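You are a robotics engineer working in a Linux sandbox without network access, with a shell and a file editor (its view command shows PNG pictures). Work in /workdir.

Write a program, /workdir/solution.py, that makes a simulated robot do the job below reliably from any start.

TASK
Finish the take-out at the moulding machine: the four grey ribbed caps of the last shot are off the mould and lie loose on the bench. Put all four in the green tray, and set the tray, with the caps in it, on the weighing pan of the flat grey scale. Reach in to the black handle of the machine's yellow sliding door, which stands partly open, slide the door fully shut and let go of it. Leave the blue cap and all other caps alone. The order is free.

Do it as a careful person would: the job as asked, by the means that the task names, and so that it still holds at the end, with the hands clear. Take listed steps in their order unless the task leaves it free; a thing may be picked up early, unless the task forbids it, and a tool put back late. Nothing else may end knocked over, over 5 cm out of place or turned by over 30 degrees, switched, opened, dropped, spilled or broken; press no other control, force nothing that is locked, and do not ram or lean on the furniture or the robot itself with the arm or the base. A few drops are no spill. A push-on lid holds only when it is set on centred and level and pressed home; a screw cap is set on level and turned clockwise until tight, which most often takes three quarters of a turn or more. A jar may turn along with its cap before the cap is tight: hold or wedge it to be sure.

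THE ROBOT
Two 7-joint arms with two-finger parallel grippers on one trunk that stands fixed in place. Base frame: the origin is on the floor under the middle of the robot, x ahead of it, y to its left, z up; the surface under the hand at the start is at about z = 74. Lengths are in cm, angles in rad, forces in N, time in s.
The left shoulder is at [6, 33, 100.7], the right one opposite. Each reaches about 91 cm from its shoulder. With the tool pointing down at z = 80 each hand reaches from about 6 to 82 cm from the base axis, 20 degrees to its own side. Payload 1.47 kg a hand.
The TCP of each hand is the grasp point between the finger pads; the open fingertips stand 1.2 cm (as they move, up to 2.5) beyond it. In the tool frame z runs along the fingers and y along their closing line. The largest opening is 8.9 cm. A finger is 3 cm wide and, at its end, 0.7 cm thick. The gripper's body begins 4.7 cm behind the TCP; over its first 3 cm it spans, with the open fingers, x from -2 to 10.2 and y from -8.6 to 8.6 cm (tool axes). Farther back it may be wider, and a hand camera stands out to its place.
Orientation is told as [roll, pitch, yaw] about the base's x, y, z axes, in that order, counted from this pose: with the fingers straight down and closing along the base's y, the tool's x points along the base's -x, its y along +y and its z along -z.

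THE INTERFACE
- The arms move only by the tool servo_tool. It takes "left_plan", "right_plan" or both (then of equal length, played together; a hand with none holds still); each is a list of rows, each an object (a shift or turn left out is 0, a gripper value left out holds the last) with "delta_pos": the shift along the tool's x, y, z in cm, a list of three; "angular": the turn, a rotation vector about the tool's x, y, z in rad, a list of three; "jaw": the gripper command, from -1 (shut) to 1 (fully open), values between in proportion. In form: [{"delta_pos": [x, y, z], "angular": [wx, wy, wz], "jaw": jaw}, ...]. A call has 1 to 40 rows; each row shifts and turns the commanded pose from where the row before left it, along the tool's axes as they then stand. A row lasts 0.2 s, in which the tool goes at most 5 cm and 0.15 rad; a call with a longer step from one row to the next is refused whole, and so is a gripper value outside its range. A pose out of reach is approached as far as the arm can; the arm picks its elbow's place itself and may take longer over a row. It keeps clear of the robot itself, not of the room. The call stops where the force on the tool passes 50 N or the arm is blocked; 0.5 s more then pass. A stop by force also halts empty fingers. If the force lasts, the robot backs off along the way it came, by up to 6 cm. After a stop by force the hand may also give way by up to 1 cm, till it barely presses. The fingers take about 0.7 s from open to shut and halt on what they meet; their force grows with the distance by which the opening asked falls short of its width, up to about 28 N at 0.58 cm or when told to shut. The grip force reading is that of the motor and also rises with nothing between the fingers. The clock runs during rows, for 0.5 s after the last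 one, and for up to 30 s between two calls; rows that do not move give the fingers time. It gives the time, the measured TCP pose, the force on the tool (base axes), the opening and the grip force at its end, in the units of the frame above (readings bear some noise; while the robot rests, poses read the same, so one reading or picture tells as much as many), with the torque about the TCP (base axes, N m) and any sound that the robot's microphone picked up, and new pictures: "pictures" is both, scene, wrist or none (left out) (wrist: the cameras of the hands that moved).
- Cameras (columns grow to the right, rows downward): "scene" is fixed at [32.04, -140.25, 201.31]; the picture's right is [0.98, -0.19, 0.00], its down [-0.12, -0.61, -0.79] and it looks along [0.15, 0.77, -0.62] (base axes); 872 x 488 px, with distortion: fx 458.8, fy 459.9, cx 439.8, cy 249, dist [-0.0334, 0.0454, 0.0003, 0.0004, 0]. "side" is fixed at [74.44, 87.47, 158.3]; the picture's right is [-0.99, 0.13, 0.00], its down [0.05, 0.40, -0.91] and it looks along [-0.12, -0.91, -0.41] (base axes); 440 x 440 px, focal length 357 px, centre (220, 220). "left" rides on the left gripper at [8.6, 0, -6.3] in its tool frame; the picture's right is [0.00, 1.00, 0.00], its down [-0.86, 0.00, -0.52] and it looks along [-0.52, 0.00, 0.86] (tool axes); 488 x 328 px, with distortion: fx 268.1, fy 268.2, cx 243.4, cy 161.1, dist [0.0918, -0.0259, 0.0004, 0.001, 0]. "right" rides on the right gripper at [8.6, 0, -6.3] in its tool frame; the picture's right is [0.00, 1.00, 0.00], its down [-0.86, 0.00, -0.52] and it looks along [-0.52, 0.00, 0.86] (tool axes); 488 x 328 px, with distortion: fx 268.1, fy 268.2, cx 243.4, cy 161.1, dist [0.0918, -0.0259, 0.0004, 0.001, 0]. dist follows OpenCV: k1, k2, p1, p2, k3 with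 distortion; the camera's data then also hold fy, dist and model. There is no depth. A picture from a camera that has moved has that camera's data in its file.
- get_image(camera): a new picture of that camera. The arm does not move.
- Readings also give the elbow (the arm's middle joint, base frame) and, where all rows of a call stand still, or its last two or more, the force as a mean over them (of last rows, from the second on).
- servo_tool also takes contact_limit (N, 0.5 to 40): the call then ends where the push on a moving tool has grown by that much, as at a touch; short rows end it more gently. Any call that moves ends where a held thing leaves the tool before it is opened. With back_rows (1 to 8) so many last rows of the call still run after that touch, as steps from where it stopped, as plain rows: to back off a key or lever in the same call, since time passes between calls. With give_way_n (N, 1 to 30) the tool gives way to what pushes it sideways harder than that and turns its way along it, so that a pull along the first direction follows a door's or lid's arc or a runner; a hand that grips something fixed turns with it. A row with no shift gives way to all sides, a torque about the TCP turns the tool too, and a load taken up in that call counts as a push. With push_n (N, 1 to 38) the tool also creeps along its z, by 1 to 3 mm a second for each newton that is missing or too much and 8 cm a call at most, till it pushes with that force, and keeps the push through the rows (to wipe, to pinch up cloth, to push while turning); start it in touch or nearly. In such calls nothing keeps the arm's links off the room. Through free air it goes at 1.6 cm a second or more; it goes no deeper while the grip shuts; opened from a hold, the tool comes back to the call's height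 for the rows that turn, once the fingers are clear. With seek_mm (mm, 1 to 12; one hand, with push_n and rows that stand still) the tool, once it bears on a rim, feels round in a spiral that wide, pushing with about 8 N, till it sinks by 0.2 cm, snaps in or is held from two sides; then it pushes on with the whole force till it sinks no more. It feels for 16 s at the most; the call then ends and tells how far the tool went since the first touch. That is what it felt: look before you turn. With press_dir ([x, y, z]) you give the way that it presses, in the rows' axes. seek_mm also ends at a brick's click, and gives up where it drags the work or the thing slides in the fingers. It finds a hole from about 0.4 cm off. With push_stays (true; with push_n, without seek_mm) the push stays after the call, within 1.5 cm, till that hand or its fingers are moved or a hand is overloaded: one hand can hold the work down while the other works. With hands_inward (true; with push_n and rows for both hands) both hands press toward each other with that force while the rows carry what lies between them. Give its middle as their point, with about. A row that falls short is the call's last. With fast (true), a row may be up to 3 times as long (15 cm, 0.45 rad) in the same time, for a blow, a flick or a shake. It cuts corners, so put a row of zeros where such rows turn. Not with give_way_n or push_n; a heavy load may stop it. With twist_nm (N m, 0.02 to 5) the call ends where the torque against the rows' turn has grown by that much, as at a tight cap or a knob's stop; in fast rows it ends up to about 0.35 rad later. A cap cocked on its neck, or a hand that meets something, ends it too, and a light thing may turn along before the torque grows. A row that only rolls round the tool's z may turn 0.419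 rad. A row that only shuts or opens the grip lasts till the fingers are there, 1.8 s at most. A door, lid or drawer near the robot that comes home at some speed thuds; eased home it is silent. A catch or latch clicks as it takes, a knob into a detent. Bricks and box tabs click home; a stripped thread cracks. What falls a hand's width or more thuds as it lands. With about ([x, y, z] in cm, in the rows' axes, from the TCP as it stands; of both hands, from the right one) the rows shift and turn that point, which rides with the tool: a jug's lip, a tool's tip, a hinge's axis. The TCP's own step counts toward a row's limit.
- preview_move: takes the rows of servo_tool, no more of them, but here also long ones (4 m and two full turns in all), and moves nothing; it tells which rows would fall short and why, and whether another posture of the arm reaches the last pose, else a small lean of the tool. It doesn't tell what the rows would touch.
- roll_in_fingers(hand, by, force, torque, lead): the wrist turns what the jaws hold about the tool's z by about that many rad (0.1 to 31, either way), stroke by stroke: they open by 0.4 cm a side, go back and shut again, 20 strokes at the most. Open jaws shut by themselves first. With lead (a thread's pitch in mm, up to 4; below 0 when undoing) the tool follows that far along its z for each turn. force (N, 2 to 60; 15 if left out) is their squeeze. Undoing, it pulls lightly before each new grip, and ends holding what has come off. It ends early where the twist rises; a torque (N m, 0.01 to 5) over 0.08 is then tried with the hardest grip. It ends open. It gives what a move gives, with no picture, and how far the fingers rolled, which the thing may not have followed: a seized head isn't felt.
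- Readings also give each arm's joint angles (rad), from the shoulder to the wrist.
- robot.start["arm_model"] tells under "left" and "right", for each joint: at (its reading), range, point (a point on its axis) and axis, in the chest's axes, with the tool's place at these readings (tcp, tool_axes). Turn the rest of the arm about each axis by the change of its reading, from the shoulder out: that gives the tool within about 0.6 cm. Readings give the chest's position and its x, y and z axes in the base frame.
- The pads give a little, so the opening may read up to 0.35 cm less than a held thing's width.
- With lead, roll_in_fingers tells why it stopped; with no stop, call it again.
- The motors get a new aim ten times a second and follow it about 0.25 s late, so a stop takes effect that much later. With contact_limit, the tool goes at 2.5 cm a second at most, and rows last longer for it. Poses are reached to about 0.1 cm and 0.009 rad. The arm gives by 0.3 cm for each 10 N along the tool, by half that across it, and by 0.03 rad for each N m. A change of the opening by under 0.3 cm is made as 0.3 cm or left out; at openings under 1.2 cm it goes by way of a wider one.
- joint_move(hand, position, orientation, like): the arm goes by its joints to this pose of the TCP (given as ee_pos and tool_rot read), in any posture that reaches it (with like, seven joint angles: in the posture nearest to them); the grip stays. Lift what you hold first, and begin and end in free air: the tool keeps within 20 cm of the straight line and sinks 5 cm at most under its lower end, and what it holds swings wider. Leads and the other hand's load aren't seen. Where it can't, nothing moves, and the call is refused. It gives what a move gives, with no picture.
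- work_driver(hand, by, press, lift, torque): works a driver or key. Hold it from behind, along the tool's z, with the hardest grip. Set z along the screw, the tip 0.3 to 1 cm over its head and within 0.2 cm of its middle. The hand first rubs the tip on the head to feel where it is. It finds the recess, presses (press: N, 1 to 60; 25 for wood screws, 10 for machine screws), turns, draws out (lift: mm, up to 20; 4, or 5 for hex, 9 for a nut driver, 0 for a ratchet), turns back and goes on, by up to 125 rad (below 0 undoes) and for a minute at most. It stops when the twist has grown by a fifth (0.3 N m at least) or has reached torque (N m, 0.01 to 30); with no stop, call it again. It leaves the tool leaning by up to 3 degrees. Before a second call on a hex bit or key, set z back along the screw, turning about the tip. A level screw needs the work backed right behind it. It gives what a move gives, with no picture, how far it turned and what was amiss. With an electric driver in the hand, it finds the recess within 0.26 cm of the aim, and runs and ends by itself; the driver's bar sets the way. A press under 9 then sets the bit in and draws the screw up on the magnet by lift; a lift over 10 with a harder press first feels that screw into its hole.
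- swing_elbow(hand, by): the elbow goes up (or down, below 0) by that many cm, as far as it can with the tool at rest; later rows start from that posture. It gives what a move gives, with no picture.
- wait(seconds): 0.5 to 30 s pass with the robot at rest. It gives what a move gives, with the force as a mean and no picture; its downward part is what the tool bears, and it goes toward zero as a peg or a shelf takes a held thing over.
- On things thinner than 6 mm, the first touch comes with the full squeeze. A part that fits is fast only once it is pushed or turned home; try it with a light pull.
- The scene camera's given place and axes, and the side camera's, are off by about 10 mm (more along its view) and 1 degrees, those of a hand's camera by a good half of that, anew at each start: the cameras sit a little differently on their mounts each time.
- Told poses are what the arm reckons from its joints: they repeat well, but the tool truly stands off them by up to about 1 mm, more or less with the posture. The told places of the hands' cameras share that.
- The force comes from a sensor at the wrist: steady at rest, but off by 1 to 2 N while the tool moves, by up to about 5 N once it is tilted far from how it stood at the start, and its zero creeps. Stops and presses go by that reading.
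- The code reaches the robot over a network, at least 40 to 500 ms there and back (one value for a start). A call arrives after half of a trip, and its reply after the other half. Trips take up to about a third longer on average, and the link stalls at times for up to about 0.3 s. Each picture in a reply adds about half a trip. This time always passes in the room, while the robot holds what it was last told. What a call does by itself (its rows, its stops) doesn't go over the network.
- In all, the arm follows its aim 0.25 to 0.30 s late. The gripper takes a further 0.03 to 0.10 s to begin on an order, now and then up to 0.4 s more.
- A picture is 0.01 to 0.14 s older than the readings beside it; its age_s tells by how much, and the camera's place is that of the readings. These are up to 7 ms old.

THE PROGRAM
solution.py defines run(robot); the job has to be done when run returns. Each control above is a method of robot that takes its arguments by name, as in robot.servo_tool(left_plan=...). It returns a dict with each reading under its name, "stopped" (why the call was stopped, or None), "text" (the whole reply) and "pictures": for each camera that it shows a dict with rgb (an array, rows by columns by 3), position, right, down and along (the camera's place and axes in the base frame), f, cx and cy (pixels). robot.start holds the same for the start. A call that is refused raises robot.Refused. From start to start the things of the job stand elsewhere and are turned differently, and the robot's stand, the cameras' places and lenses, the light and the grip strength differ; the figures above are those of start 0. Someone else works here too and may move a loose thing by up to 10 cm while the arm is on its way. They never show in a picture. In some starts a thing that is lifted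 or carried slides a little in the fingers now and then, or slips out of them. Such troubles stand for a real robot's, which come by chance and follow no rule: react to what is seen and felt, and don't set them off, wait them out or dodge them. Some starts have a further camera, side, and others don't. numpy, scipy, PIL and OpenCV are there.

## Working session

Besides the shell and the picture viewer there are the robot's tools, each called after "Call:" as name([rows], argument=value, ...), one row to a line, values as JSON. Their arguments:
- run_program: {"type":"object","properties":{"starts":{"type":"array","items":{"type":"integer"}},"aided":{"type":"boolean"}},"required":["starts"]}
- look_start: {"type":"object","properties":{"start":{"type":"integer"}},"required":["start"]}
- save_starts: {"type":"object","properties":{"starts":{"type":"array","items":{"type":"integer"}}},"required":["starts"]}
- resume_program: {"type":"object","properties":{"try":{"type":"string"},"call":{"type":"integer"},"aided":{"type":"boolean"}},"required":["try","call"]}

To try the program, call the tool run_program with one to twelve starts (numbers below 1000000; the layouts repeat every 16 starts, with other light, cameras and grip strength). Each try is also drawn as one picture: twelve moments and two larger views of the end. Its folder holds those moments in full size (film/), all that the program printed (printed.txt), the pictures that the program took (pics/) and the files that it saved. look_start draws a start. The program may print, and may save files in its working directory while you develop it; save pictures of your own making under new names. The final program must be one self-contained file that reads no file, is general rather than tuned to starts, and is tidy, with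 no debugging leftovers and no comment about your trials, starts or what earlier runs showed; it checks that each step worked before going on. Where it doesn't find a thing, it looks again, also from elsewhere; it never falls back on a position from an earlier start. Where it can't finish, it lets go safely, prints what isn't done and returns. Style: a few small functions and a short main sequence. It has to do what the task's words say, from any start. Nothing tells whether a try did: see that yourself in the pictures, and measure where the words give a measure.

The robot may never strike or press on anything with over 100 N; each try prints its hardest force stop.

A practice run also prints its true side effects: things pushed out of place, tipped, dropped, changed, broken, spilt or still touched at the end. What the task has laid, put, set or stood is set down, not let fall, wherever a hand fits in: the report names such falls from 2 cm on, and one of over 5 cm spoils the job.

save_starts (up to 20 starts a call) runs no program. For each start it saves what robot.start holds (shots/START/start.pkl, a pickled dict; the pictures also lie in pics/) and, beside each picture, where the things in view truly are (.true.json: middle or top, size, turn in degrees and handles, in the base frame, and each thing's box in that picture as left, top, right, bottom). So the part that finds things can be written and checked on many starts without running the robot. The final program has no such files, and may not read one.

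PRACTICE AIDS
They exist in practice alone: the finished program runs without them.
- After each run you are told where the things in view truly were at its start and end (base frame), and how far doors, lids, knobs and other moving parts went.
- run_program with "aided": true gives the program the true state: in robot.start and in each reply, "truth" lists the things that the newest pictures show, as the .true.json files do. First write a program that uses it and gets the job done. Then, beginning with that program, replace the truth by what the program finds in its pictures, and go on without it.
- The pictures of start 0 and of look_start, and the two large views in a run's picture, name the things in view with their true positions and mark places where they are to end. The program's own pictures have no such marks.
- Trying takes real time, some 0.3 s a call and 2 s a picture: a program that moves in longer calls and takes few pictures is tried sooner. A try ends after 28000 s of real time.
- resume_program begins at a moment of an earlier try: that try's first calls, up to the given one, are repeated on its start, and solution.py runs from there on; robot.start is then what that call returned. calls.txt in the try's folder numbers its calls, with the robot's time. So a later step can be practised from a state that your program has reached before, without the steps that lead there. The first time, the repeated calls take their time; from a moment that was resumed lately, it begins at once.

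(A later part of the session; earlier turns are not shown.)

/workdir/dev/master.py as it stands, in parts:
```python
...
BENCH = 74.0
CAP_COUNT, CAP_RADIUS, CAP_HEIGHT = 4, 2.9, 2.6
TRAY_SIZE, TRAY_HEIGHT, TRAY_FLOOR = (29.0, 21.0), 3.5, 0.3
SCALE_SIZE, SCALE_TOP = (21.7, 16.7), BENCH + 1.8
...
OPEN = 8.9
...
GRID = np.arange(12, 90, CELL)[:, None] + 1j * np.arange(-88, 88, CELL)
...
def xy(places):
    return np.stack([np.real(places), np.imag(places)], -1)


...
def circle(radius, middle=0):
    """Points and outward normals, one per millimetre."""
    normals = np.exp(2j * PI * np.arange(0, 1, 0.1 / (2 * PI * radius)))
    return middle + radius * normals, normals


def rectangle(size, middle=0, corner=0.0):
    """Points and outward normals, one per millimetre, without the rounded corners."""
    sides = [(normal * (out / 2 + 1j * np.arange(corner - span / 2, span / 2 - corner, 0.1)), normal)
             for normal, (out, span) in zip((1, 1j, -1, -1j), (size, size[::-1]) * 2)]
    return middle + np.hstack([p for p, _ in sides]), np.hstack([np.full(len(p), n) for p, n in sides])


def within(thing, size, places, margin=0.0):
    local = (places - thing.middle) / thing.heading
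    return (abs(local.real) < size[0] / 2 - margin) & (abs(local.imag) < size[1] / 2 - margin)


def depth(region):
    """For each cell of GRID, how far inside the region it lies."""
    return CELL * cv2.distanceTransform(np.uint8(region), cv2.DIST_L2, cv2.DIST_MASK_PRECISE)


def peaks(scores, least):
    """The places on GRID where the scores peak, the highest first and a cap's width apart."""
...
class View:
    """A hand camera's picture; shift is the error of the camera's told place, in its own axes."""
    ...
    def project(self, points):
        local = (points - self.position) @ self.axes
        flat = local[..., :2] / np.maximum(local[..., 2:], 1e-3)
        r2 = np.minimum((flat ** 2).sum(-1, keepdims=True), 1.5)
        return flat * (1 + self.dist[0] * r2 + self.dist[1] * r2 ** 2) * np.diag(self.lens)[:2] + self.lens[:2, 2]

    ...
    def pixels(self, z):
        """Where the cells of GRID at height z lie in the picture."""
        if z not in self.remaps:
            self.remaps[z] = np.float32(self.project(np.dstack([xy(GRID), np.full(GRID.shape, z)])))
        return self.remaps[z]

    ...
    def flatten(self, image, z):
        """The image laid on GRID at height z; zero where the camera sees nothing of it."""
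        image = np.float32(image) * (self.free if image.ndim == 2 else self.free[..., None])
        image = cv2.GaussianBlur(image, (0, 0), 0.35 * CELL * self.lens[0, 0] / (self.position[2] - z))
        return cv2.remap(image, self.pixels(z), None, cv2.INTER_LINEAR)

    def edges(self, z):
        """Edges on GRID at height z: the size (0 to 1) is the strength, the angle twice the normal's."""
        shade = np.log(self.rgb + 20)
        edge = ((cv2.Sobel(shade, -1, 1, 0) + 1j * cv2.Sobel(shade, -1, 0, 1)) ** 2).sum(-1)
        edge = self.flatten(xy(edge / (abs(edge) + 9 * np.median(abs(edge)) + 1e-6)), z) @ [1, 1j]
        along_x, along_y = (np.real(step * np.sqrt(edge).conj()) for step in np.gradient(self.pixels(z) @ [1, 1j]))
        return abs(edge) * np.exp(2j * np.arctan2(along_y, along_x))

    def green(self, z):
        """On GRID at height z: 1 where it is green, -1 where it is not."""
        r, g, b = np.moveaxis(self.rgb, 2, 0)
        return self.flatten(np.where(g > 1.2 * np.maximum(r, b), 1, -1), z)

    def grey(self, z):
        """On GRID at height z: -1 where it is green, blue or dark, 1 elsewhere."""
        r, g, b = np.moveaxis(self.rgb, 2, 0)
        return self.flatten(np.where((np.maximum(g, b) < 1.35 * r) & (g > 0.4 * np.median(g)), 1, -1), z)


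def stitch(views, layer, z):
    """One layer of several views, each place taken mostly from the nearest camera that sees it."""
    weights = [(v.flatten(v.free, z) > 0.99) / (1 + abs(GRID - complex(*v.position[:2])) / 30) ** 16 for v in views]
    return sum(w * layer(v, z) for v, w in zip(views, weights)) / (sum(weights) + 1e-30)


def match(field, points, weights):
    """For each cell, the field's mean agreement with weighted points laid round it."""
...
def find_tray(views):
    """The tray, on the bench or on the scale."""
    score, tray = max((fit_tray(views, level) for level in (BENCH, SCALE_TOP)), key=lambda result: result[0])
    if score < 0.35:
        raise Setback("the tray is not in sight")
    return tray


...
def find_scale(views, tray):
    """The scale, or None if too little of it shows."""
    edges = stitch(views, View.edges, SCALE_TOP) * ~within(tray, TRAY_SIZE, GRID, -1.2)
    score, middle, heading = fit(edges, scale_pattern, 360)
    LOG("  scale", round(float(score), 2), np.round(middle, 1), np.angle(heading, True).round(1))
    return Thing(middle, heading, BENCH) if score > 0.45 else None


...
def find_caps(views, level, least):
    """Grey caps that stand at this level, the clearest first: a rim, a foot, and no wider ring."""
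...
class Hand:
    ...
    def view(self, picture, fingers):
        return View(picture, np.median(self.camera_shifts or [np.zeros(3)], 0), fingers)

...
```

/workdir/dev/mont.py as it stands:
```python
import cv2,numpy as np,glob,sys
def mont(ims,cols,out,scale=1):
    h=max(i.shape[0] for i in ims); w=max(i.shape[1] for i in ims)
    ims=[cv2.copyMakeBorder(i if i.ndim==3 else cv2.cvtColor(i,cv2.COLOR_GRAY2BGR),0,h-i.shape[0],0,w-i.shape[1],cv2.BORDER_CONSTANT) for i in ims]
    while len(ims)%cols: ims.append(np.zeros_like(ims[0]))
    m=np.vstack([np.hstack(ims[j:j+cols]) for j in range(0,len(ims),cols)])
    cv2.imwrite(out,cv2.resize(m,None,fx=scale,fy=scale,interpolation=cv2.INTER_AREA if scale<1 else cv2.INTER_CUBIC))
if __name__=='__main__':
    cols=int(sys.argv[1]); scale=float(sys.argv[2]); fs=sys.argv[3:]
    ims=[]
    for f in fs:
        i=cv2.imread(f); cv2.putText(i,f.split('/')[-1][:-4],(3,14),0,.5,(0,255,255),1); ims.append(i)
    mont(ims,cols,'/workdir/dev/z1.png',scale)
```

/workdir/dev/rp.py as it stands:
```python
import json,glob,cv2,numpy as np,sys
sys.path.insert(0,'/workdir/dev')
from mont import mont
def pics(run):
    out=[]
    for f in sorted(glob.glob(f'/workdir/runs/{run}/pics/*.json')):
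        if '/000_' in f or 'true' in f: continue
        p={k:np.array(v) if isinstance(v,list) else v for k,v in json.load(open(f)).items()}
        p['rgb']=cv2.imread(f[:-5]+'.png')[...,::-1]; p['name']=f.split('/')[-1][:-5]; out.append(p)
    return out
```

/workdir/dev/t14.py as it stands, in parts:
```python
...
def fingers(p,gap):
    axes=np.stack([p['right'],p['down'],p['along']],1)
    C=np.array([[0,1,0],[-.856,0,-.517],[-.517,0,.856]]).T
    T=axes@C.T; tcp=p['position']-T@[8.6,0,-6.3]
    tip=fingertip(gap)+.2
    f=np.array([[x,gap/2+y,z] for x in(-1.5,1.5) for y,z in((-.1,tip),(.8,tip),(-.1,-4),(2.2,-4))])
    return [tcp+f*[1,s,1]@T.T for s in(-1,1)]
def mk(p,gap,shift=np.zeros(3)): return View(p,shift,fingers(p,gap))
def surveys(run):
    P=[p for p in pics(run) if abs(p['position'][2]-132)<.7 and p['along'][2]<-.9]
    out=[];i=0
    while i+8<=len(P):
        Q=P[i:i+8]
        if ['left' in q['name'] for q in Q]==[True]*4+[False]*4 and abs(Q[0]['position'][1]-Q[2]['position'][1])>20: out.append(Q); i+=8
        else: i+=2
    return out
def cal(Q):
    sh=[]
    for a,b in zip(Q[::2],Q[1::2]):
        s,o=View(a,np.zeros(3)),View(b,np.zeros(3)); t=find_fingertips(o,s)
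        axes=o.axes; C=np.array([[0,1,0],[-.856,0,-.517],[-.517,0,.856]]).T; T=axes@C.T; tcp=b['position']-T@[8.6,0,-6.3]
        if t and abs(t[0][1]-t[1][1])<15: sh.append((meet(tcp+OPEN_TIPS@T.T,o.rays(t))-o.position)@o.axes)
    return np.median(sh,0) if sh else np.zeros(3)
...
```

```bash
cd /workdir && grep -v "^      " runs/017_start311/log.txt | cut -c1-220; echo; grep -v "^      " runs/016_start203/log.txt | cut -c1-200
```

```text
handle 90.2 -19.0 [ 90.7 -19.4 121.8   3.1   1.6]
door 11.3 False False
door 8.7 True True
  tray 0.62 (62.8+0j) 124.0 74.0
  tray 0.6 (62.2+0j) 123.5 75.8
  scale 0.81 (50.6-52.4j) -0.5
  peaks 33.0-11.4j:0.82 27.2-29.4j:0.79 23.2-44.4j:0.65 41.2-36.0j:0.55
  peaks 32.6-11.2j:0.84 26.6-29.0j:0.78 23.2-45.8j:0.65 41.2-35.8j:0.56
survey (50.6-52.4j) [32.6-11.2j 26.6-29.j  23.2-45.8j 41.2-35.8j]
  tray 0.96 (63.6-0.6j) 126.5 74.0
  tray 0.74 (63-0.6j) 126.5 75.8
  peaks
  in tray []
cap (32.6-11.2j) right 0.2 [3.9 0. ] [55.5  2.8 77.   3.7  0. ]
  peaks 32.8-11.0j:0.59
INJECT drop cap 10 17 [44.2 -4.2 80.9  3.8 -0. ]
SETBACK bring_cap: slipped (injected)
  tray 0.95 (63.6-0.6j) 126.5 74.0
  tray 0.75 (63.6-1.2j) 125.5 75.8
  peaks
  in tray []
cap (26.6-29j) right 0.5 [3.3 0. ] [55.5  2.8 77.   3.7  0. ]
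  peaks 26.2-28.6j:0.55
  tray 0.95 (63.6-0.6j) 126.5 74.0
  tray 0.75 (63.6-1.2j) 125.5 75.8
  peaks 55.4+2.6j:2.80
  in tray [7.4+4.7j]
cap (23.2-45.8j) right 0.4 [2.5 0. ] [64.4 -9.3 77.   3.7  0. ]
  peaks 23.0-45.8j:0.53
  tray 0.96 (63.6-0.6j) 126.5 74.0
  tray 0.75 (63.6-1.2j) 125.5 75.8
  peaks 63.8-9.4j:2.79 55.4+2.6j:2.78
  in tray [-7.2+5.1j  7.4+4.7j]
cap (41.2-35.8j) right 1.7 [3.1  0.25] [62.5  8.  77.3  3.7  0.2]
  peaks 41.2-35.6j:0.65
INJECT drop cap 23 28 [58.2 -0.7 81.1  3.6  0.2]
SETBACK bring_cap: slipped (injected)
  tray 0.96 (63.6-0.6j) 126.5 74.0
  tray 0.75 (63.6-1.2j) 125.5 75.8
  peaks 59.0-3.0j:2.80 55.4+2.6j:2.79 63.8-9.4j:2.79
  in tray [ 0.8+5.1j  7.4+4.7j -7.2+5.1j]
SETBACK clear_bench: not all caps are in the tray yet
  tray 0.54 (62.4+0j) 124.5 74.0
  tray 0.52 (61.6+0j) 125.5 75.8
  scale 0.83 (50.6-52.4j) -0.5
  peaks 58.8-3.6j:0.78 55.2+1.8j:0.65 63.6-7.4j:0.64 30.4+51.8j:0.61 44.2-7.2j:0.59
  peaks 58.8-3.6j:0.76 30.4+51.6j:0.65 44.4-6.0j:0.61 64.4-8.2j:0.61 55.0+2.0j:0.56
survey (50.6-52.4j) [44.4-6.j]
  tray 0.95 (63.6-0.6j) 126.5 74.0
  tray 0.74 (63-0.6j) 126.0 75.8
  peaks 59.0-3.0j:2.83 55.4+2.6j:2.78 63.8-9.4j:2.78
  in tray [ 0.8+5.1j  7.4+4.7j -7.2+5.1j]
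cap (44.4-6j) right 2.0 [3.9  0.25] [62.5  8.  77.3  3.5  0.2]
  peaks 44.2-4.8j:0.58
INJECT drop cap 14 15 [60.9  6.9 81.4  3.5  0.3]
SETBACK bring_cap: slipped (injected)
  tray 0.95 (63.6-0.6j) 126.5 74.0
  tray 0.75 (63.6-1.2j) 125.5 75.8
  peaks 59.0-2.8j:2.81 55.4+2.6j:2.79 61.0+6.8j:2.78 63.8-9.4j:2.78
  in tray [ 1. +5.j   7.4+4.7j  7.5-2.3j -7.2+5.1j]
  scale 0.84 (50.8-52.2j) -0.5
  tray 0.95 (63.6-0.6j) 126.5 74.0
  tray 0.75 (63.6-1.2j) 125.5 75.8
  peaks 55.4+2.6j:2.79 59.0-2.8j:2.79 61.0+6.8j:2.78 64.0-9.4j:2.78
  in tray [ 7.4+4.7j  1. +5.j   7.5-2.3j -7.3+4.9j]
INJECT tray belief shifted (3.7+1.6j) (-0.9-3.9j)
tray right 8.1 [60.47 -7.18 77.3   2.21  0.  ] [ 44.08 -54.64  81.3    1.56   0.  ]
  misfit 178 307
SETBACK clear_bench: the tray is not where it was seen
  tray 0.64 (63+0j) 125.0 74.0
  tray 0.61 (62.4-0.2j) 123.0 75.8
  scale 0.82 (50.8-52.4j) -1.0
  peaks 60.8+7.6j:0.73 59.0-2.0j:0.69 55.2+3.4j:0.64 63.6-10.0j:0.60
  peaks 58.8-2.0j:0.69 61.2+7.8j:0.68 63.8-10.0j:0.60 55.8+3.2j:0.54
survey (50.8-52.4j) []
  tray 0.95 (63.6-0.6j) 126.5 74.0
  tray 0.75 (63.2-0.6j) 127.5 75.8
  peaks 55.6+2.6j:2.80 59.0-2.8j:2.80 61.0+6.8j:2.79 63.8-9.4j:2.78
  in tray [ 7.3+4.5j  1. +5.j   7.5-2.3j -7.2+5.1j]
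  scale 0.84 (50.8-52.2j) -0.5
  tray 0.95 (63.6-0.6j) 126.5 74.0
  tray 0.75 (63.6-1.2j) 125.5 75.8
  peaks 55.4+2.6j:2.83 59.2-3.0j:2.80 63.8-9.4j:2.79 61.2+6.8j:2.78
  in tray [ 7.4+4.7j  0.7+5.j  -7.2+5.1j  7.4-2.5j]
tray right 9.5 [55.32 -6.73 77.3   2.21  0.  ] [ 44.1  -52.14  81.3    1.56   0.  ]
  misfit 0 287
  tray 0.92 (54-51.8j) 88.5 74.0
  tray 0.77 (54.2-51.8j) 88.5 75.8
  peaks 61.0-44.8j:2.79 53.6-45.4j:2.78 53.0-59.0j:2.78 52.0-52.2j:2.72
  in tray [ 7.2-6.8j  6.4+0.6j -7.2+0.8j -0.5+2.j ]

handle 90.2 36.4 [ 90.9  35.6 121.8   3.1   1.6]
door 11.0 False False
door 9.0 True True
  tray 0.86 (52.6+45.4j) 92.0 74.0
  tray 0.85 (52.4+45.2j) 92.5 75.8
  scale 0.78 (51+3.2j) 0.0
  peaks 30.0-6.4j:0.75 27.6+29.2j:0.72 31.8+61.4j:0.62 47.2-12.6j:0.53
  peaks 29.6-6.0j:0.77 26.8+29.8j:0.75 31.4+61.8j:0.62 47.4-11.2j:0.57
survey (51+3.2j) [29.6 -6.j  26.8+29.8j 31.4+61.8j 47.4-11.2j]
  tray 0.93 (52.8+45.2j) 92.5 74.0
  tray 0.79 (52.4+45.2j) 92.0 75.8
  peaks
  in tray []
cap (29.6-6j) left 0.1 [2.1 0. ] [48.  52.5 77.   3.7  0. ]
  peaks 29.4-6.4j:0.60
  tray 0.94 (52.8+45.2j) 92.5 74.0
  tray 0.79 (52.8+45.2j) 92.0 75.8
  peaks 47.8+52.6j:2.80
  in tray [7.6+4.7j]
cap (26.8+29.8j) left 0.4 [2.9 0. ] [57.  52.9 77.   3.7  0. ]
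  peaks 26.8+29.6j:0.55
  tray 0.93 (52.8+45.2j) 92.0 74.0
  tray 0.79 (52.8+45.2j) 92.0 75.8
  peaks 57.0+53.2j:2.83 47.8+52.6j:2.80
  in tray [7.8-4.5j 7.6+4.7j]
cap (31.4+61.8j) left 0.2 [3.9 0. ] [48.6 37.5 77.   3.7  0. ]
  peaks 31.2+61.6j:0.63
  tray 0.94 (52.8+45.2j) 92.5 74.0
  tray 0.79 (52.4+45.2j) 92.0 75.8
  peaks 47.8+52.6j:2.81 57.0+53.2j:2.79 48.4+37.6j:2.78
  in tray [ 7.6+4.7j  7.8-4.5j -7.4+4.7j]
cap (47.4-11.2j) left 0.2 [1.9 0. ] [57.6 37.9 77.   3.7  0. ]
  peaks 47.6-11.2j:0.47
  tray 0.93 (52.8+45.2j) 92.0 74.0
  tray 0.79 (52.8+45.2j) 92.5 75.8
  peaks 47.8+52.6j:2.79 57.4+38.0j:2.79 48.4+37.8j:2.78 56.8+53.2j:2.78
  in tray [ 7.6+4.7j -7.4-4.3j -7.2+4.7j  7.9-4.3j]
  scale 0.83 (50.8+3j) 0.0
  tray 0.94 (52.8+45.2j) 92.0 74.0
  tray 0.78 (52.8+45.2j) 92.0 75.8
  peaks 57.4+38.0j:2.80 57.0+53.2j:2.80 48.4+37.6j:2.78 47.8+52.6j:2.78
  in tray [-7.4-4.3j  7.8-4.5j -7.4+4.7j  7.6+4.7j]
tray left 1.1 [42.51 44.84 77.3   1.61  0.  ] [44.1   3.   81.3   1.57  0.  ]
  misfit 0 298
  tray 0.66 (53.6+3.4j) 89.0 74.0
  tray 0.93 (54.2+2.8j) 89.5 75.8
  peaks 49.4-4.6j:2.80 58.8+10.4j:2.80 49.8+10.4j:2.78 58.4-4.8j:2.78
  in tray [-7.4+4.7j  7.6-4.5j  7.6+4.5j -7.6-4.3j]
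```

```bash
cd /workdir && grep -v "^      " runs/017_start307/log.txt | grep -v "^  tray 0\|^  scale" | cut -c1-170 | head -120; ls runs/017_start307
```

```text
handle 89.9 -19.3 [ 90.5 -19.2 122.3   3.1   1.6]
door 11.0 False False
door 8.9 True True
  peaks 28.6-46.4j:0.68 24.4-14.0j:0.68 35.8+7.6j:0.57 47.6-37.4j:0.47
  peaks 23.6-15.6j:0.73 28.0-47.6j:0.70 35.6+7.4j:0.66 47.4-38.2j:0.50
survey (51.4-52.2j) [23.6-15.6j 28. -47.6j 35.6 +7.4j 47.4-38.2j]
  peaks
  in tray []
cap (23.6-15.6j) right 0.3 [3.1 0. ] [38.1 -9.8 77.   4.1  0. ]
  peaks 23.0-15.4j:0.40
  peaks 38.4-10.0j:2.78
  in tray [-7.2+4.4j]
cap (28-47.6j) right 0.1 [2.5 0. ] [ 53.1 -10.4  77.    4.1   0. ]
  peaks 27.6-47.8j:0.43
INJECT drop cap 21 30 [ 44.5 -22.7  81.    3.6   0. ]
SETBACK bring_cap: slipped (injected)
  peaks 38.4-10.0j:2.80 44.4-20.8j:2.80
  in tray [-7.2+4.4j -0.8-6.2j]
cap (35.6+7.4j) right 0.1 [4.1 0. ] [ 53.1 -10.4  77.    4.1   0. ]
  peaks 35.0+7.4j:0.50
INJECT drop cap 7 16 [40.5  2.  81.1  4.1  0. ]
SETBACK bring_cap: slipped (injected)
  peaks 38.4-10.0j:2.80 44.4-20.8j:2.80
  in tray [-7.2+4.4j -0.8-6.2j]
cap (47.4-38.2j) right 0.4 [1.9 0. ] [ 53.1 -10.4  77.    4.1   0. ]
  peaks 47.4-38.4j:0.42
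  peaks 44.4-20.8j:2.83 53.2-10.6j:2.83 38.4-10.0j:2.78
  in tray [ 0.8+6.2j -7.7-4.3j  7.2-4.4j]
SETBACK clear_bench: not all caps are in the tray yet
  peaks 53.0-10.8j:0.70 44.4-20.6j:0.66 38.4-10.2j:0.63 41.2+1.2j:0.47 31.0+51.4j:0.42
  peaks 44.4-21.2j:0.65 53.0-10.8j:0.63 38.6-9.8j:0.57 41.4+1.6j:0.50 31.0+51.4j:0.47
survey (51.4-52.2j) [41.4+1.6j]
  peaks 44.4-20.8j:2.80 53.2-10.6j:2.80 38.2-10.0j:2.78
  in tray [-0.8-6.2j  7.7+4.3j -7.4+4.3j]
INJECT tray belief shifted for cap (5.5+6.7j)
cap (41.4+1.6j) right 6.1 [2.5 0. ] [ 58.2 -12.7  77.    4.1   0. ]
  peaks 40.8+2.0j:0.48
INJECT drop cap 25 30 [ 55.  -10.   81.    3.8   0. ]
SETBACK bring_cap: slipped (injected)
  peaks 56.0-10.0j:3.00 44.4-20.8j:2.79 38.4-10.0j:2.72
  in tray [-10.4-5.j    0.8+6.2j   7.2-4.4j]
SETBACK clear_bench: not all caps are in the tray yet
  peaks 44.6-20.8j:0.64 38.6-9.2j:0.61
  peaks 38.4-10.4j:0.60 44.8-21.2j:0.58 55.6-10.2j:0.36
survey (51.4-52.2j) []
  peaks 55.8-10.0j:3.00 44.4-20.8j:2.78 38.4-10.0j:2.72
  in tray [-10.2-5.j    0.8+6.2j   7.2-4.4j]
SETBACK clear_bench: not all caps are in the tray yet
  peaks 38.8-10.2j:0.66 44.8-20.6j:0.66
  peaks 44.8-21.2j:0.66 38.6-10.4j:0.60 56.4-11.8j:0.32
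survey (51.4-52.2j) []
  peaks 56.0-10.0j:2.97 44.4-20.8j:2.80 38.4-10.0j:2.72
  in tray [-10.4-5.j    0.8+6.2j   7.2-4.4j]
SETBACK clear_bench: not all caps are in the tray yet
  peaks 44.6-20.8j:0.70 38.4-10.2j:0.65
  peaks 44.6-20.8j:0.60 38.4-10.0j:0.58 55.6-10.2j:0.35 30.4+48.6j:0.27
survey (51.4-52.2j) []
  peaks 56.0-10.0j:3.05 44.4-20.8j:2.79 38.4-10.0j:2.72
  in tray [-10.4-5.j    0.8+6.2j   7.2-4.4j]
SETBACK clear_bench: not all caps are in the tray yet
  peaks 38.8-10.4j:0.78 44.8-20.8j:0.76
  peaks 38.6-10.2j:0.73 44.6-21.0j:0.65 55.6-10.6j:0.35
survey (51.4-52.2j) []
  peaks 56.0-10.0j:3.00 44.4-20.8j:2.78 38.4-10.0j:2.72
  in tray [-10.4-5.j    0.8+6.2j   7.2-4.4j]
  peaks 55.8-10.0j:3.01 38.4-10.0j:2.78 44.4-20.8j:2.78
  in tray [-10.2-5.j    7.2-4.4j   0.8+6.2j]
INJECT tray belief shifted (4.8-4.8j) (-5+4.6j)
tray right 3.1 [50.57 -9.07 77.3   3.11  0.  ] [ 44.5  -52.2   81.3    4.71   0.  ]
  misfit 187 315
SETBACK clear_bench: the tray is not where it was seen
  peaks 44.4-20.6j:0.64 38.6-10.0j:0.60 33.4+52.4j:0.50
  peaks 44.8-21.2j:0.63 38.6-10.0j:0.54 33.2+52.2j:0.53 55.4-10.4j:0.35
survey (51.4-52.2j) []
  peaks 56.0-10.0j:3.03 44.4-20.8j:2.78 38.4-10.0j:2.78
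  in tray [-10.4-5.j    0.8+6.2j   7.2-4.4j]
  peaks 55.8-10.0j:3.00 44.4-20.8j:2.80 38.4-10.0j:2.78
  in tray [-10.2-5.j    0.8+6.2j   7.2-4.4j]
tray right 2.8 [45.76 -4.31 77.3   3.11  0.  ] [ 65.1  -52.2   81.3    1.57   0.  ]
  misfit 0 314
INJECT drop tray 21 44 [ 60.  -19.   81.3   2.1  -0. ]
SETBACK clear_bench: slipped (injected)
calls.txt
film
film.png
log.txt
pics
printed.txt
solution.py
```

```bash
cd /workdir && cat > dev/t20.py <<'E'
import glob,re,numpy as np
for f in sorted(glob.glob('runs/01[167]_*/log.txt')):
    L=[l for l in open(f) if not l.startswith('      ')]
    out=[]
    for i,l in enumerate(L):
        if l.startswith('  in tray') and L[i-2].startswith('  tray') and L[i-3].startswith('  tray'):
            a,b=float(L[i-3].split()[1]),float(L[i-2].split()[1])
            out.append(f'{a-b:+.2f}')
    print(f.split('/')[1],' '.join(out))
E
python3 dev/t20.py
```

```text
011_start102 +0.21 +0.22 +0.20 +0.20 +0.22 +0.22 -0.28
011_start104 +0.20 +0.19 +0.18 +0.19 +0.18 +0.19 -0.26
011_start105 +0.18 +0.18 +0.18 +0.19 +0.18 +0.18 -0.27
011_start106 +0.21 +0.21 +0.21 +0.20 +0.21 +0.21 -0.29
011_start109 +0.11 +0.10 +0.12 +0.10 +0.12 +0.08 -0.26
011_start110 +0.17 +0.16 +0.16 +0.16 +0.16 +0.17 -0.26
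011_start111 +0.15 +0.16 +0.15 +0.16 +0.16 +0.15 -0.27
011_start114 +0.18 +0.16 +0.18 +0.16 +0.19 +0.18 -0.27
011_start115 +0.21 +0.20 +0.20 +0.21 +0.21 +0.21 -0.28
011_start119 +0.18 +0.19 +0.18 +0.18 +0.18 +0.18 -0.28
011_start123 +0.16 +0.17 +0.16 +0.15 +0.18 +0.18 -0.27
011_start124 +0.16 +0.18 +0.18 +0.18 +0.18 +0.17 -0.26
016_start200 +0.16 +0.18 +0.18 +0.17 +0.17 +0.17 -0.26
016_start201 +0.19 +0.19 +0.19 +0.19 +0.19 +0.19 -0.25
016_start202 +0.14 +0.15 +0.15 +0.15 +0.15 +0.14 -0.26
016_start203 +0.14 +0.15 +0.14 +0.15 +0.14 +0.16 -0.27
016_start204 +0.21 +0.21 +0.21 +0.21 +0.21 +0.21 -0.27
016_start205 +0.20 +0.20 +0.18 +0.20 +0.21 +0.20 -0.26
016_start206 +0.16 +0.15 +0.15 +0.15 +0.16 +0.16 -0.25
016_start207 +0.17 +0.17 +0.16 +0.17 +0.17 +0.17 -0.28
016_start208 +0.21 +0.21 +0.21 +0.21 +0.21 +0.19 -0.26
016_start209 +0.16 +0.16 +0.16 +0.17 +0.15 +0.16 -0.25
016_start210 +0.20 +0.22 +0.22 +0.21 +0.22 +0.21 -0.26
016_start211 +0.20 +0.20 +0.20 +0.20 +0.20 +0.20 -0.26
017_start304 +0.17 +0.16 +0.17 +0.16 +0.15 +0.15 -0.25
017_start305 +0.17 +0.16 +0.16 +0.15 +0.16 +0.16 +0.16 +0.16 +0.16 +0.16 +0.12 +0.14 -0.20 -0.22 -0.21 -0.21 -0.27
017_start307 +0.17 +0.17 +0.16 +0.16 +0.16 +0.16 +0.14 +0.16 +0.16 +0.16 +0.16 +0.15 +0.16 +0.15
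017_start309 +0.12 +0.14 +0.14 +0.10 +0.10 +0.09 +0.10 +0.10 +0.10 +0.10 +0.09 +0.10 +0.10 +0.10 +0.10 +0.08 +0.10 +0.10
017_start311 +0.22 +0.20 +0.20 +0.21 +0.21 +0.21 +0.20 +0.20 +0.20 +0.20 +0.15
017_start314 +0.17 +0.17 +0.17 +0.17 +0.18 +0.18 -0.26
```

```bash
cd /workdir && ls runs/018_start402/pics | grep png | tail -5; ls runs/018_start408/pics | grep png | tail -5; python3 dev/mont.py 4 0.9 $(ls runs/018_start402/pics/*.png | tail -4) $(ls runs/018_start408/pics/*.png | tail -4); grep -h -A12 DROP runs/018_start402/log.txt | grep -v "^      " | head -5;  grep -v "^      " runs/018_start402/log.txt | tail -16; grep -v "^      " runs/018_start408/log.txt | tail -16
```

```text
132_right.png
135_right.png
139_right.png
142_right.png
145_right.png
135_left.png
138_left.png
142_left.png
145_left.png
148_left.png
DROP 0.2 (38.3-15.6j)
cap (34.2-36.4j) right 0.1 [3.1 0. ] [44.5 -7.3 77.   3.7  0. ]
  peaks 34.0-36.8j:0.46
--
DROP 0.8 (41.5-30.1j)
  scale 0.78 (51.2-46.6j) 0.0
  peaks 52.8-35.6j:0.47 34.4+49.2j:0.43
  peaks 33.8+48.8j:0.47 53.2-35.4j:0.44 53.4-29.2j:0.38 36.6-3.4j:0.38
survey (51.2-46.6j) [53.2-35.4j 53.4-29.2j 36.6 -3.4j]
  tray 0.94 (49.8-12.4j) 92.0 74.0
  tray 0.78 (49.8-12.4j) 92.0 75.8
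  peaks
  in tray []
  peaks 36.8-3.6j:0.22 33.8-15.2j:0.19
  peaks 36.8-4.2j:0.21 34.4-15.4j:0.16
  peaks 51.8-34.8j:0.34 42.4-40.6j:0.16 35.4-16.6j:0.16 46.2-33.8j:0.15
  peaks 50.8-35.6j:0.17 46.2-33.6j:0.16 42.6-40.0j:0.15 35.6-17.2j:0.13
  peaks 36.8-3.8j:0.22 35.0-15.4j:0.18 37.0-9.6j:0.12
  peaks 36.8-4.2j:0.32 35.0-14.6j:0.16
  peaks 52.4-36.2j:0.47 52.6-30.0j:0.26 59.0-40.6j:0.12
  peaks 52.6-35.0j:0.51 52.6-28.6j:0.20
  scale 0.6 (51.2+3.2j) 0.0
  peaks 46.4+21.4j:0.53 51.8+29.6j:0.47
  peaks 46.6+22.2j:0.51 52.0+28.8j:0.42 61.6+27.6j:0.26
survey (51.2+3.2j) [46.6+22.2j 61.6+27.6j]
  tray 0.89 (51.4+40.6j) 75.0 74.0
  tray 0.81 (51.2+40.4j) 75.0 75.8
  peaks 51.6+29.0j:2.01
  in tray [-11.2-3.2j]
  peaks 51.6+28.8j:0.18 38.6+45.2j:0.14
  peaks 51.0+29.6j:0.17 39.0+45.4j:0.15
  peaks 46.8+23.4j:0.56 41.6+26.0j:0.17
  peaks 46.4+23.4j:0.55 41.6+25.8j:0.14
  peaks 47.2+23.4j:0.69 52.0+29.8j:0.28 61.0+26.6j:0.19
  peaks 47.2+23.2j:0.57 52.0+29.2j:0.29 60.2+26.2j:0.14
  peaks 62.4+26.8j:0.24 53.8+27.6j:0.22
  peaks 70.6+30.8j:0.41 62.8+26.8j:0.22 53.0+27.8j:0.22
```

View /workdir/dev/z1.png

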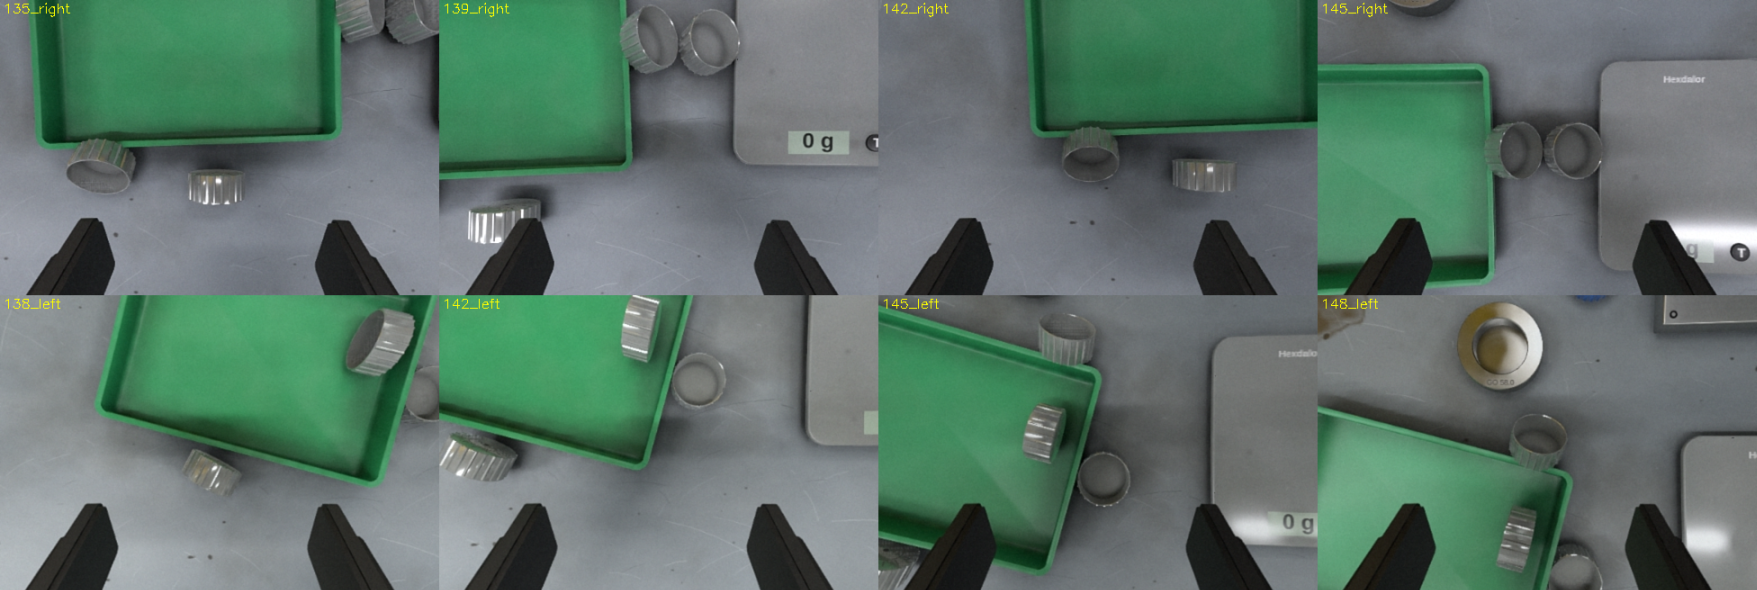

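```bash
cd /workdir/dev && cat > t21.py <<'E'
from t14 import *
master.LOG=lambda *a: None
ims=[]
for run,name in (('018_start402','right'),('018_start408','left')):
    S=surveys(run); Q=S[0]
    sh={'left':cal(Q[:4]),'right':cal(Q[4:])}
    V=[mk(q,(0,OPEN)[k%2],sh['left' if k<4 else 'right']) for k,q in enumerate(Q)]
    t=find_tray(V); sc=find_scale(V,t)
    P=pics(run)
    t=find_tray([mk(P[-5],OPEN,sh[name])])
    bt=~within(t,TRAY_SIZE,GRID,-2)
    caps=find_caps(V,BENCH,.33)
    marks=GRID[(abs(stitch(V,View.edges,BENCH+1.5))>.9)&bt]
    cl=marks[np.all([abs(marks-c)>4.5 for c in caps]+[marks.real>19],0)]
    for p in P[-4:]:
        v=mk(p,OPEN,sh[p['name'].split('_')[1]])
        place=complex(*p['position'][:2])
        z=BENCH+2.5
        out=np.hstack([cl,sc.middle+sc.heading*rectangle(SCALE_SIZE)[0]])
        known=cKDTree(xy(out)).query(xy(GRID),distance_upper_bound=2)[0]<1.2
        e=abs(v.edges(z))
        fresh=(depth(v.grey(z)>0)>.5)&~known
        busy=(e>.6)*fresh
        disc=np.hstack([circle(r)[0] for r in np.arange(.2,3.3,.2)])
        d=match(np.float32(busy),disc,np.ones(len(disc)))
        pk=peaks(d*(abs(GRID-place)<10),.08)
        im=p['rgb'][...,::-1].copy()
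        for c in pk:
            u=v.project(np.array([c.real,c.imag,z])); cv2.circle(im,tuple(np.int32(u)),3,(0,0,255),-1); cv2.putText(im,f'{d[GRID==c][0]:.2f}',tuple(np.int32(u)+[5,-32]),0,.5,(0,255,255),1)
        px=np.int32(v.pixels(z)[busy]); ok=(px[:,0]>=0)&(px[:,0]<488)&(px[:,1]>=0)&(px[:,1]<328)
        im[px[ok,1],px[ok,0]]=(255,0,255)
        ims.append(im)
cv2.imwrite('z1.png',np.vstack([np.hstack(ims[:4]),np.hstack(ims[4:])]))
E
python3 t21.py
```

```text
(no output)
```

View /workdir/dev/z1.png

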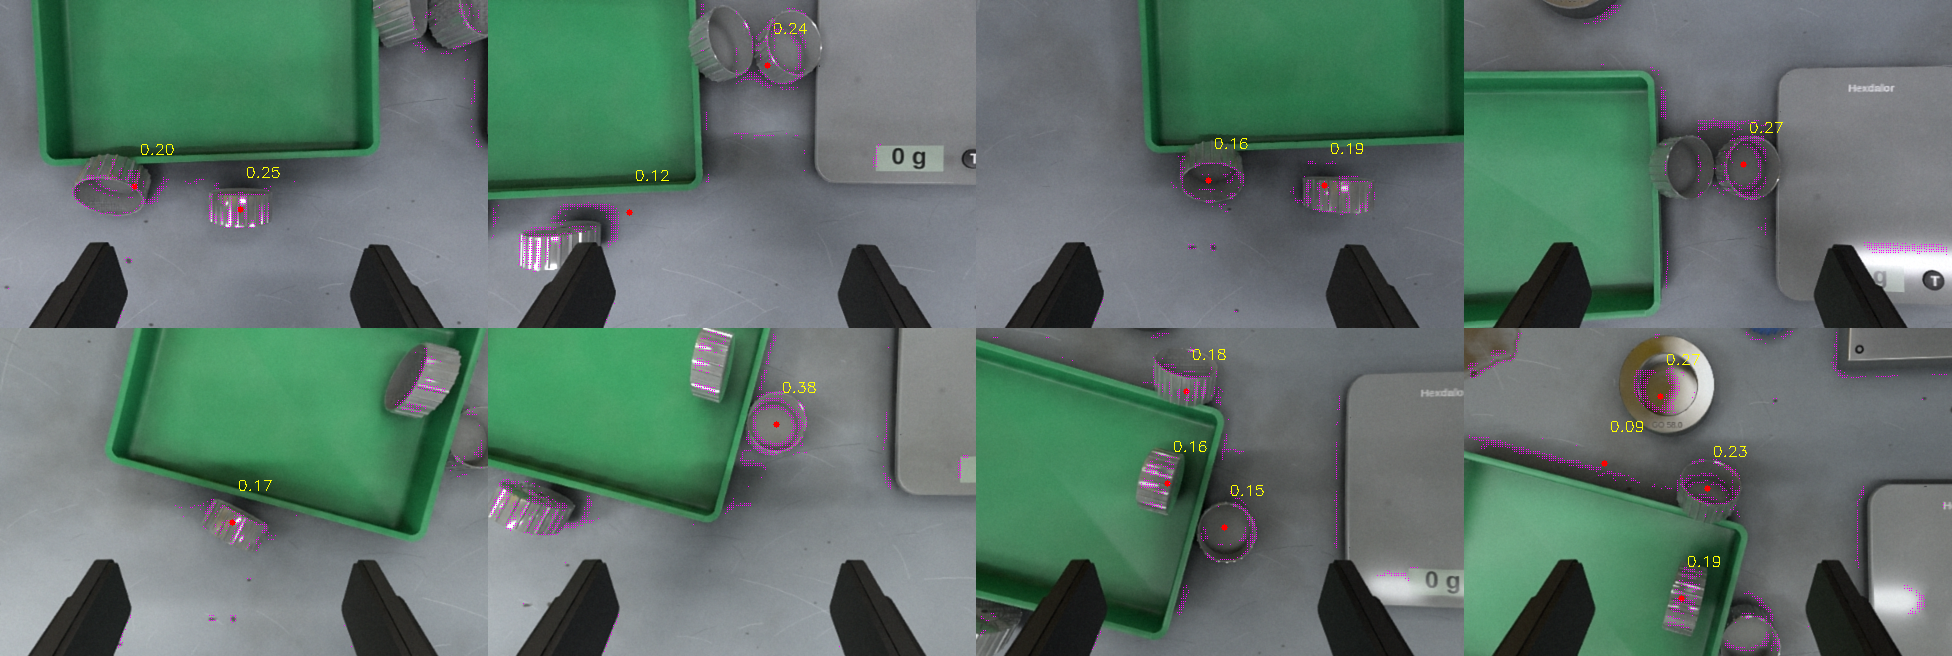

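```bash
cd /workdir/dev && cat > t21.py <<'E'
from t14 import *
master.LOG=lambda *a: None
ims=[]
def texture(v,z):
    shade=np.log(v.rgb.mean(-1)+20)
    fine=abs(cv2.Laplacian(cv2.GaussianBlur(shade,(0,0),.8),-1))
    return v.flatten(fine>7*np.median(fine),z)
for run,name in (('018_start402','right'),('018_start408','left')):
    S=surveys(run); Q=S[0]
    sh={'left':cal(Q[:4]),'right':cal(Q[4:])}
    V=[mk(q,(0,OPEN)[k%2],sh['left' if k<4 else 'right']) for k,q in enumerate(Q)]
    t=find_tray(V); sc=find_scale(V,t)
    P=pics(run)
    t=find_tray([mk(P[-5],OPEN,sh[name])])
    bt=~within(t,TRAY_SIZE,GRID,-2)
    caps=find_caps(V,BENCH,.33)
    marks=GRID[(abs(stitch(V,View.edges,BENCH+1.5))>.9)&bt]
    cl=marks[np.all([abs(marks-c)>4.5 for c in caps]+[marks.real>19],0)]
    for p in P[-4:]:
        v=mk(p,OPEN,sh[p['name'].split('_')[1]])
        place=complex(*p['position'][:2])
        z=BENCH+2.5
        out=np.hstack([sc.middle+sc.heading*rectangle(SCALE_SIZE)[0]])
        known=cKDTree(xy(out)).query(xy(GRID),distance_upper_bound=2)[0]<1.
        fresh=(depth(v.green(z)<0)>.4)&~known
        busy=cv2.morphologyEx(np.uint8((texture(v,z)>.3)*fresh),cv2.MORPH_CLOSE,np.ones((7,7)))>0
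        disc=GRID[abs(GRID-GRID[50,50])<3.1]-GRID[50,50]
        d=cv2.GaussianBlur(match(np.float32(busy),disc,np.ones(len(disc))),(0,0),3)
        pk=peaks(d*(abs(GRID-place)<10),.12)
        im=p['rgb'][...,::-1].copy()
        px=np.int32(v.pixels(z)[busy]); ok=(px[:,0]>=0)&(px[:,0]<488)&(px[:,1]>=0)&(px[:,1]<328)
        im[px[ok,1],px[ok,0]]=(255,0,255)
        px=np.int32(v.project(np.c_[xy(cl),np.full(len(cl),z)])); ok=(px[:,0]>=0)&(px[:,0]<488)&(px[:,1]>=0)&(px[:,1]<328)
        im[px[ok,1],px[ok,0]]=(255,255,0)
        for c in pk:
            u=v.project(np.array([c.real,c.imag,z])); cv2.circle(im,tuple(np.int32(u)),3,(0,0,255),-1); cv2.putText(im,f'{d[GRID==c][0]:.2f}',tuple(np.int32(u)+[5,-32]),0,.5,(0,255,255),1)
        ims.append(im)
cv2.imwrite('z1.png',np.vstack([np.hstack(ims[:4]),np.hstack(ims[4:])]))
E
python3 t21.py
```

```text
(no output)
```

View /workdir/dev/z1.png

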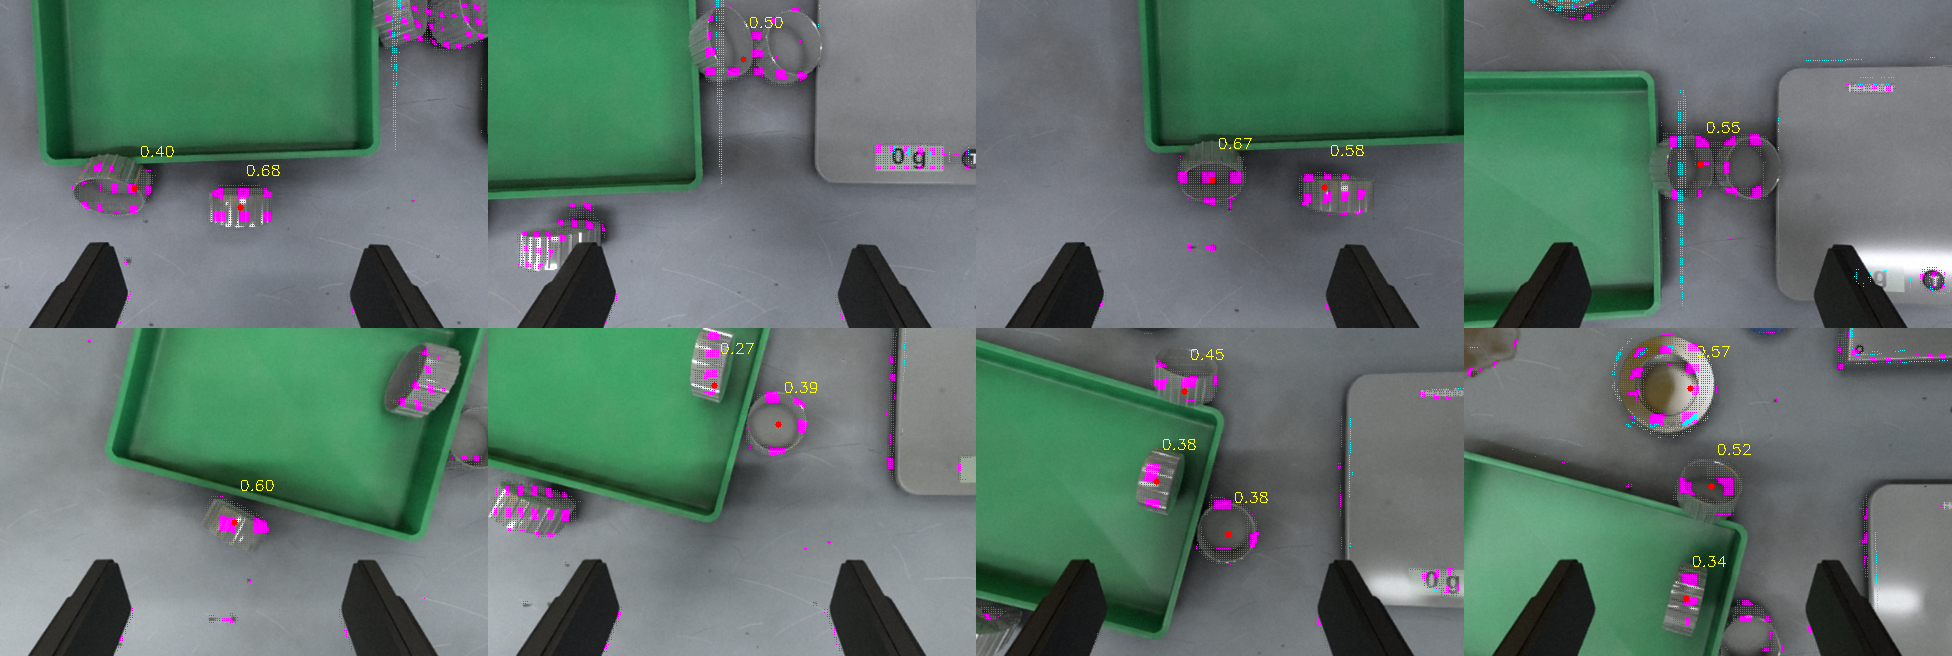

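```bash
cd /workdir/dev && cat > t22.py <<'E'
from t14 import *
import sys
master.LOG=lambda *a: None
def cover(tray,view,r=3.3):
    gaps=(view.green(tray.level+CAP_HEIGHT)<0)&within(tray,TRAY_SIZE,GRID,.6)
    out=[]
    for _ in range(6):
        d=depth(gaps); out.append(d.max())
        if d.max()<.3: break
        gaps&=abs(GRID-GRID.flat[d.argmax()])>r
    return out
def job(run):
    Q=surveys(run)[0]; sh={'left':cal(Q[:4]),'right':cal(Q[4:])}
    line=run+' '
    seen=set()
    for p in pics(run):
        z=p['position'][2]; c=sh[p['name'].split('_')[1]]
        if abs(z-117)<.5 and p['along'][2]<-.95:
            v=mk(p,OPEN,c)
            try: tray=find_tray([v])
            except Setback: continue
            o=cover(tray,v)
            s=f'[{sum(x>2.4 for x in o)}:'+','.join(f'{x:.1f}' for x in o if x<=2.4)+']'
            if s not in seen: line+=s
            seen.add(s)
    return line
if __name__=='__main__':
    runs=[r.split('/')[-1] for r in sorted(glob.glob('/workdir/runs/01[678]_*'))]
    with Pool(2) as p: print('\n'.join(p.map(job,runs)))
E
time python3 t22.py
```

```text
016_start200 [0:0.0][1:0.0][2:0.0][3:0.0][4:0.0]
016_start201 [0:0.0][1:0.0][2:0.0][3:0.0][4:0.0]
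016_start202 [0:0.0][1:0.0][2:0.0][3:0.0][4:0.0]
016_start203 [0:0.0][1:0.0][2:0.0][3:0.0][4:0.0]
016_start204 [0:0.0][1:0.2][2:0.0][3:0.2][4:0.7,0.0][4:0.6,0.0][4:0.0]
016_start205 [0:0.0][1:0.0][2:0.0][3:0.0][4:0.0]
016_start206 [0:0.0][1:0.0][2:0.0][3:0.0][4:0.0]
016_start207 [0:0.0][1:0.0][2:0.0][3:0.0][4:0.0]
016_start208 [0:0.0][1:0.0][2:0.0][3:0.0][4:0.0]
016_start209 [0:0.0][1:0.0][2:0.0][3:0.0][4:0.0]
016_start210 [0:0.0][1:0.0][2:0.0][3:0.0][4:0.0]
016_start211 [0:0.0][1:0.0][2:0.0][3:0.0][4:0.0]
017_start304 [0:0.0][1:0.0][2:0.0][3:0.4,0.2][3:0.0][4:0.0]
017_start305 [0:0.0][1:0.0][2:0.0][3:0.0][4:0.0]
017_start307 [0:0.0][1:0.0][2:0.0][3:0.0][3:1.0,0.4,0.3][3:1.1,0.2][3:1.2,0.3][3:1.2,0.2]
017_start309 [0:0.0][1:0.0][2:0.0][2:1.6,0.6,0.0][3:1.6,0.6,0.0][3:1.6,0.7,0.0][3:1.4,0.6,0.0]
017_start311 [0:0.0][1:0.0][2:0.0][3:0.0][4:0.0]
017_start314 [0:0.0][1:0.0][2:0.0][3:0.0][4:0.0]
018_start402 [0:0.0]
018_start408 [0:0.0][0:2.0,0.2]
real	1m4.274s
user	2m2.281s
sys	0m3.064s
```

```bash
cd /workdir/dev && cat > t23.py <<'E'
from t14 import *
master.LOG=lambda *a: None
ims=[]
for run in ('016_start204','017_start304'):
  Q=surveys(run)[0]; sh={'left':cal(Q[:4]),'right':cal(Q[4:])}
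  L=[p for p in pics(run) if abs(p['position'][2]-117)<.5 and p['along'][2]<-.95]
  for p in L[3:6]:
    v=mk(p,OPEN,sh[p['name'].split('_')[1]])
    r,g,b=np.moveaxis(v.rgb,2,0)
    im=p['rgb'][...,::-1].copy(); m=np.uint8(g>1.2*np.maximum(r,b))
    cv2.drawContours(im,cv2.findContours(m,cv2.RETR_LIST,cv2.CHAIN_APPROX_NONE)[0],-1,(0,0,255),1)
    ims.append(im)
cv2.imwrite('z1.png',np.vstack([np.hstack(ims[:3]),np.hstack(ims[3:])]))
E
python3 t23.py
```

```text
(no output)
```

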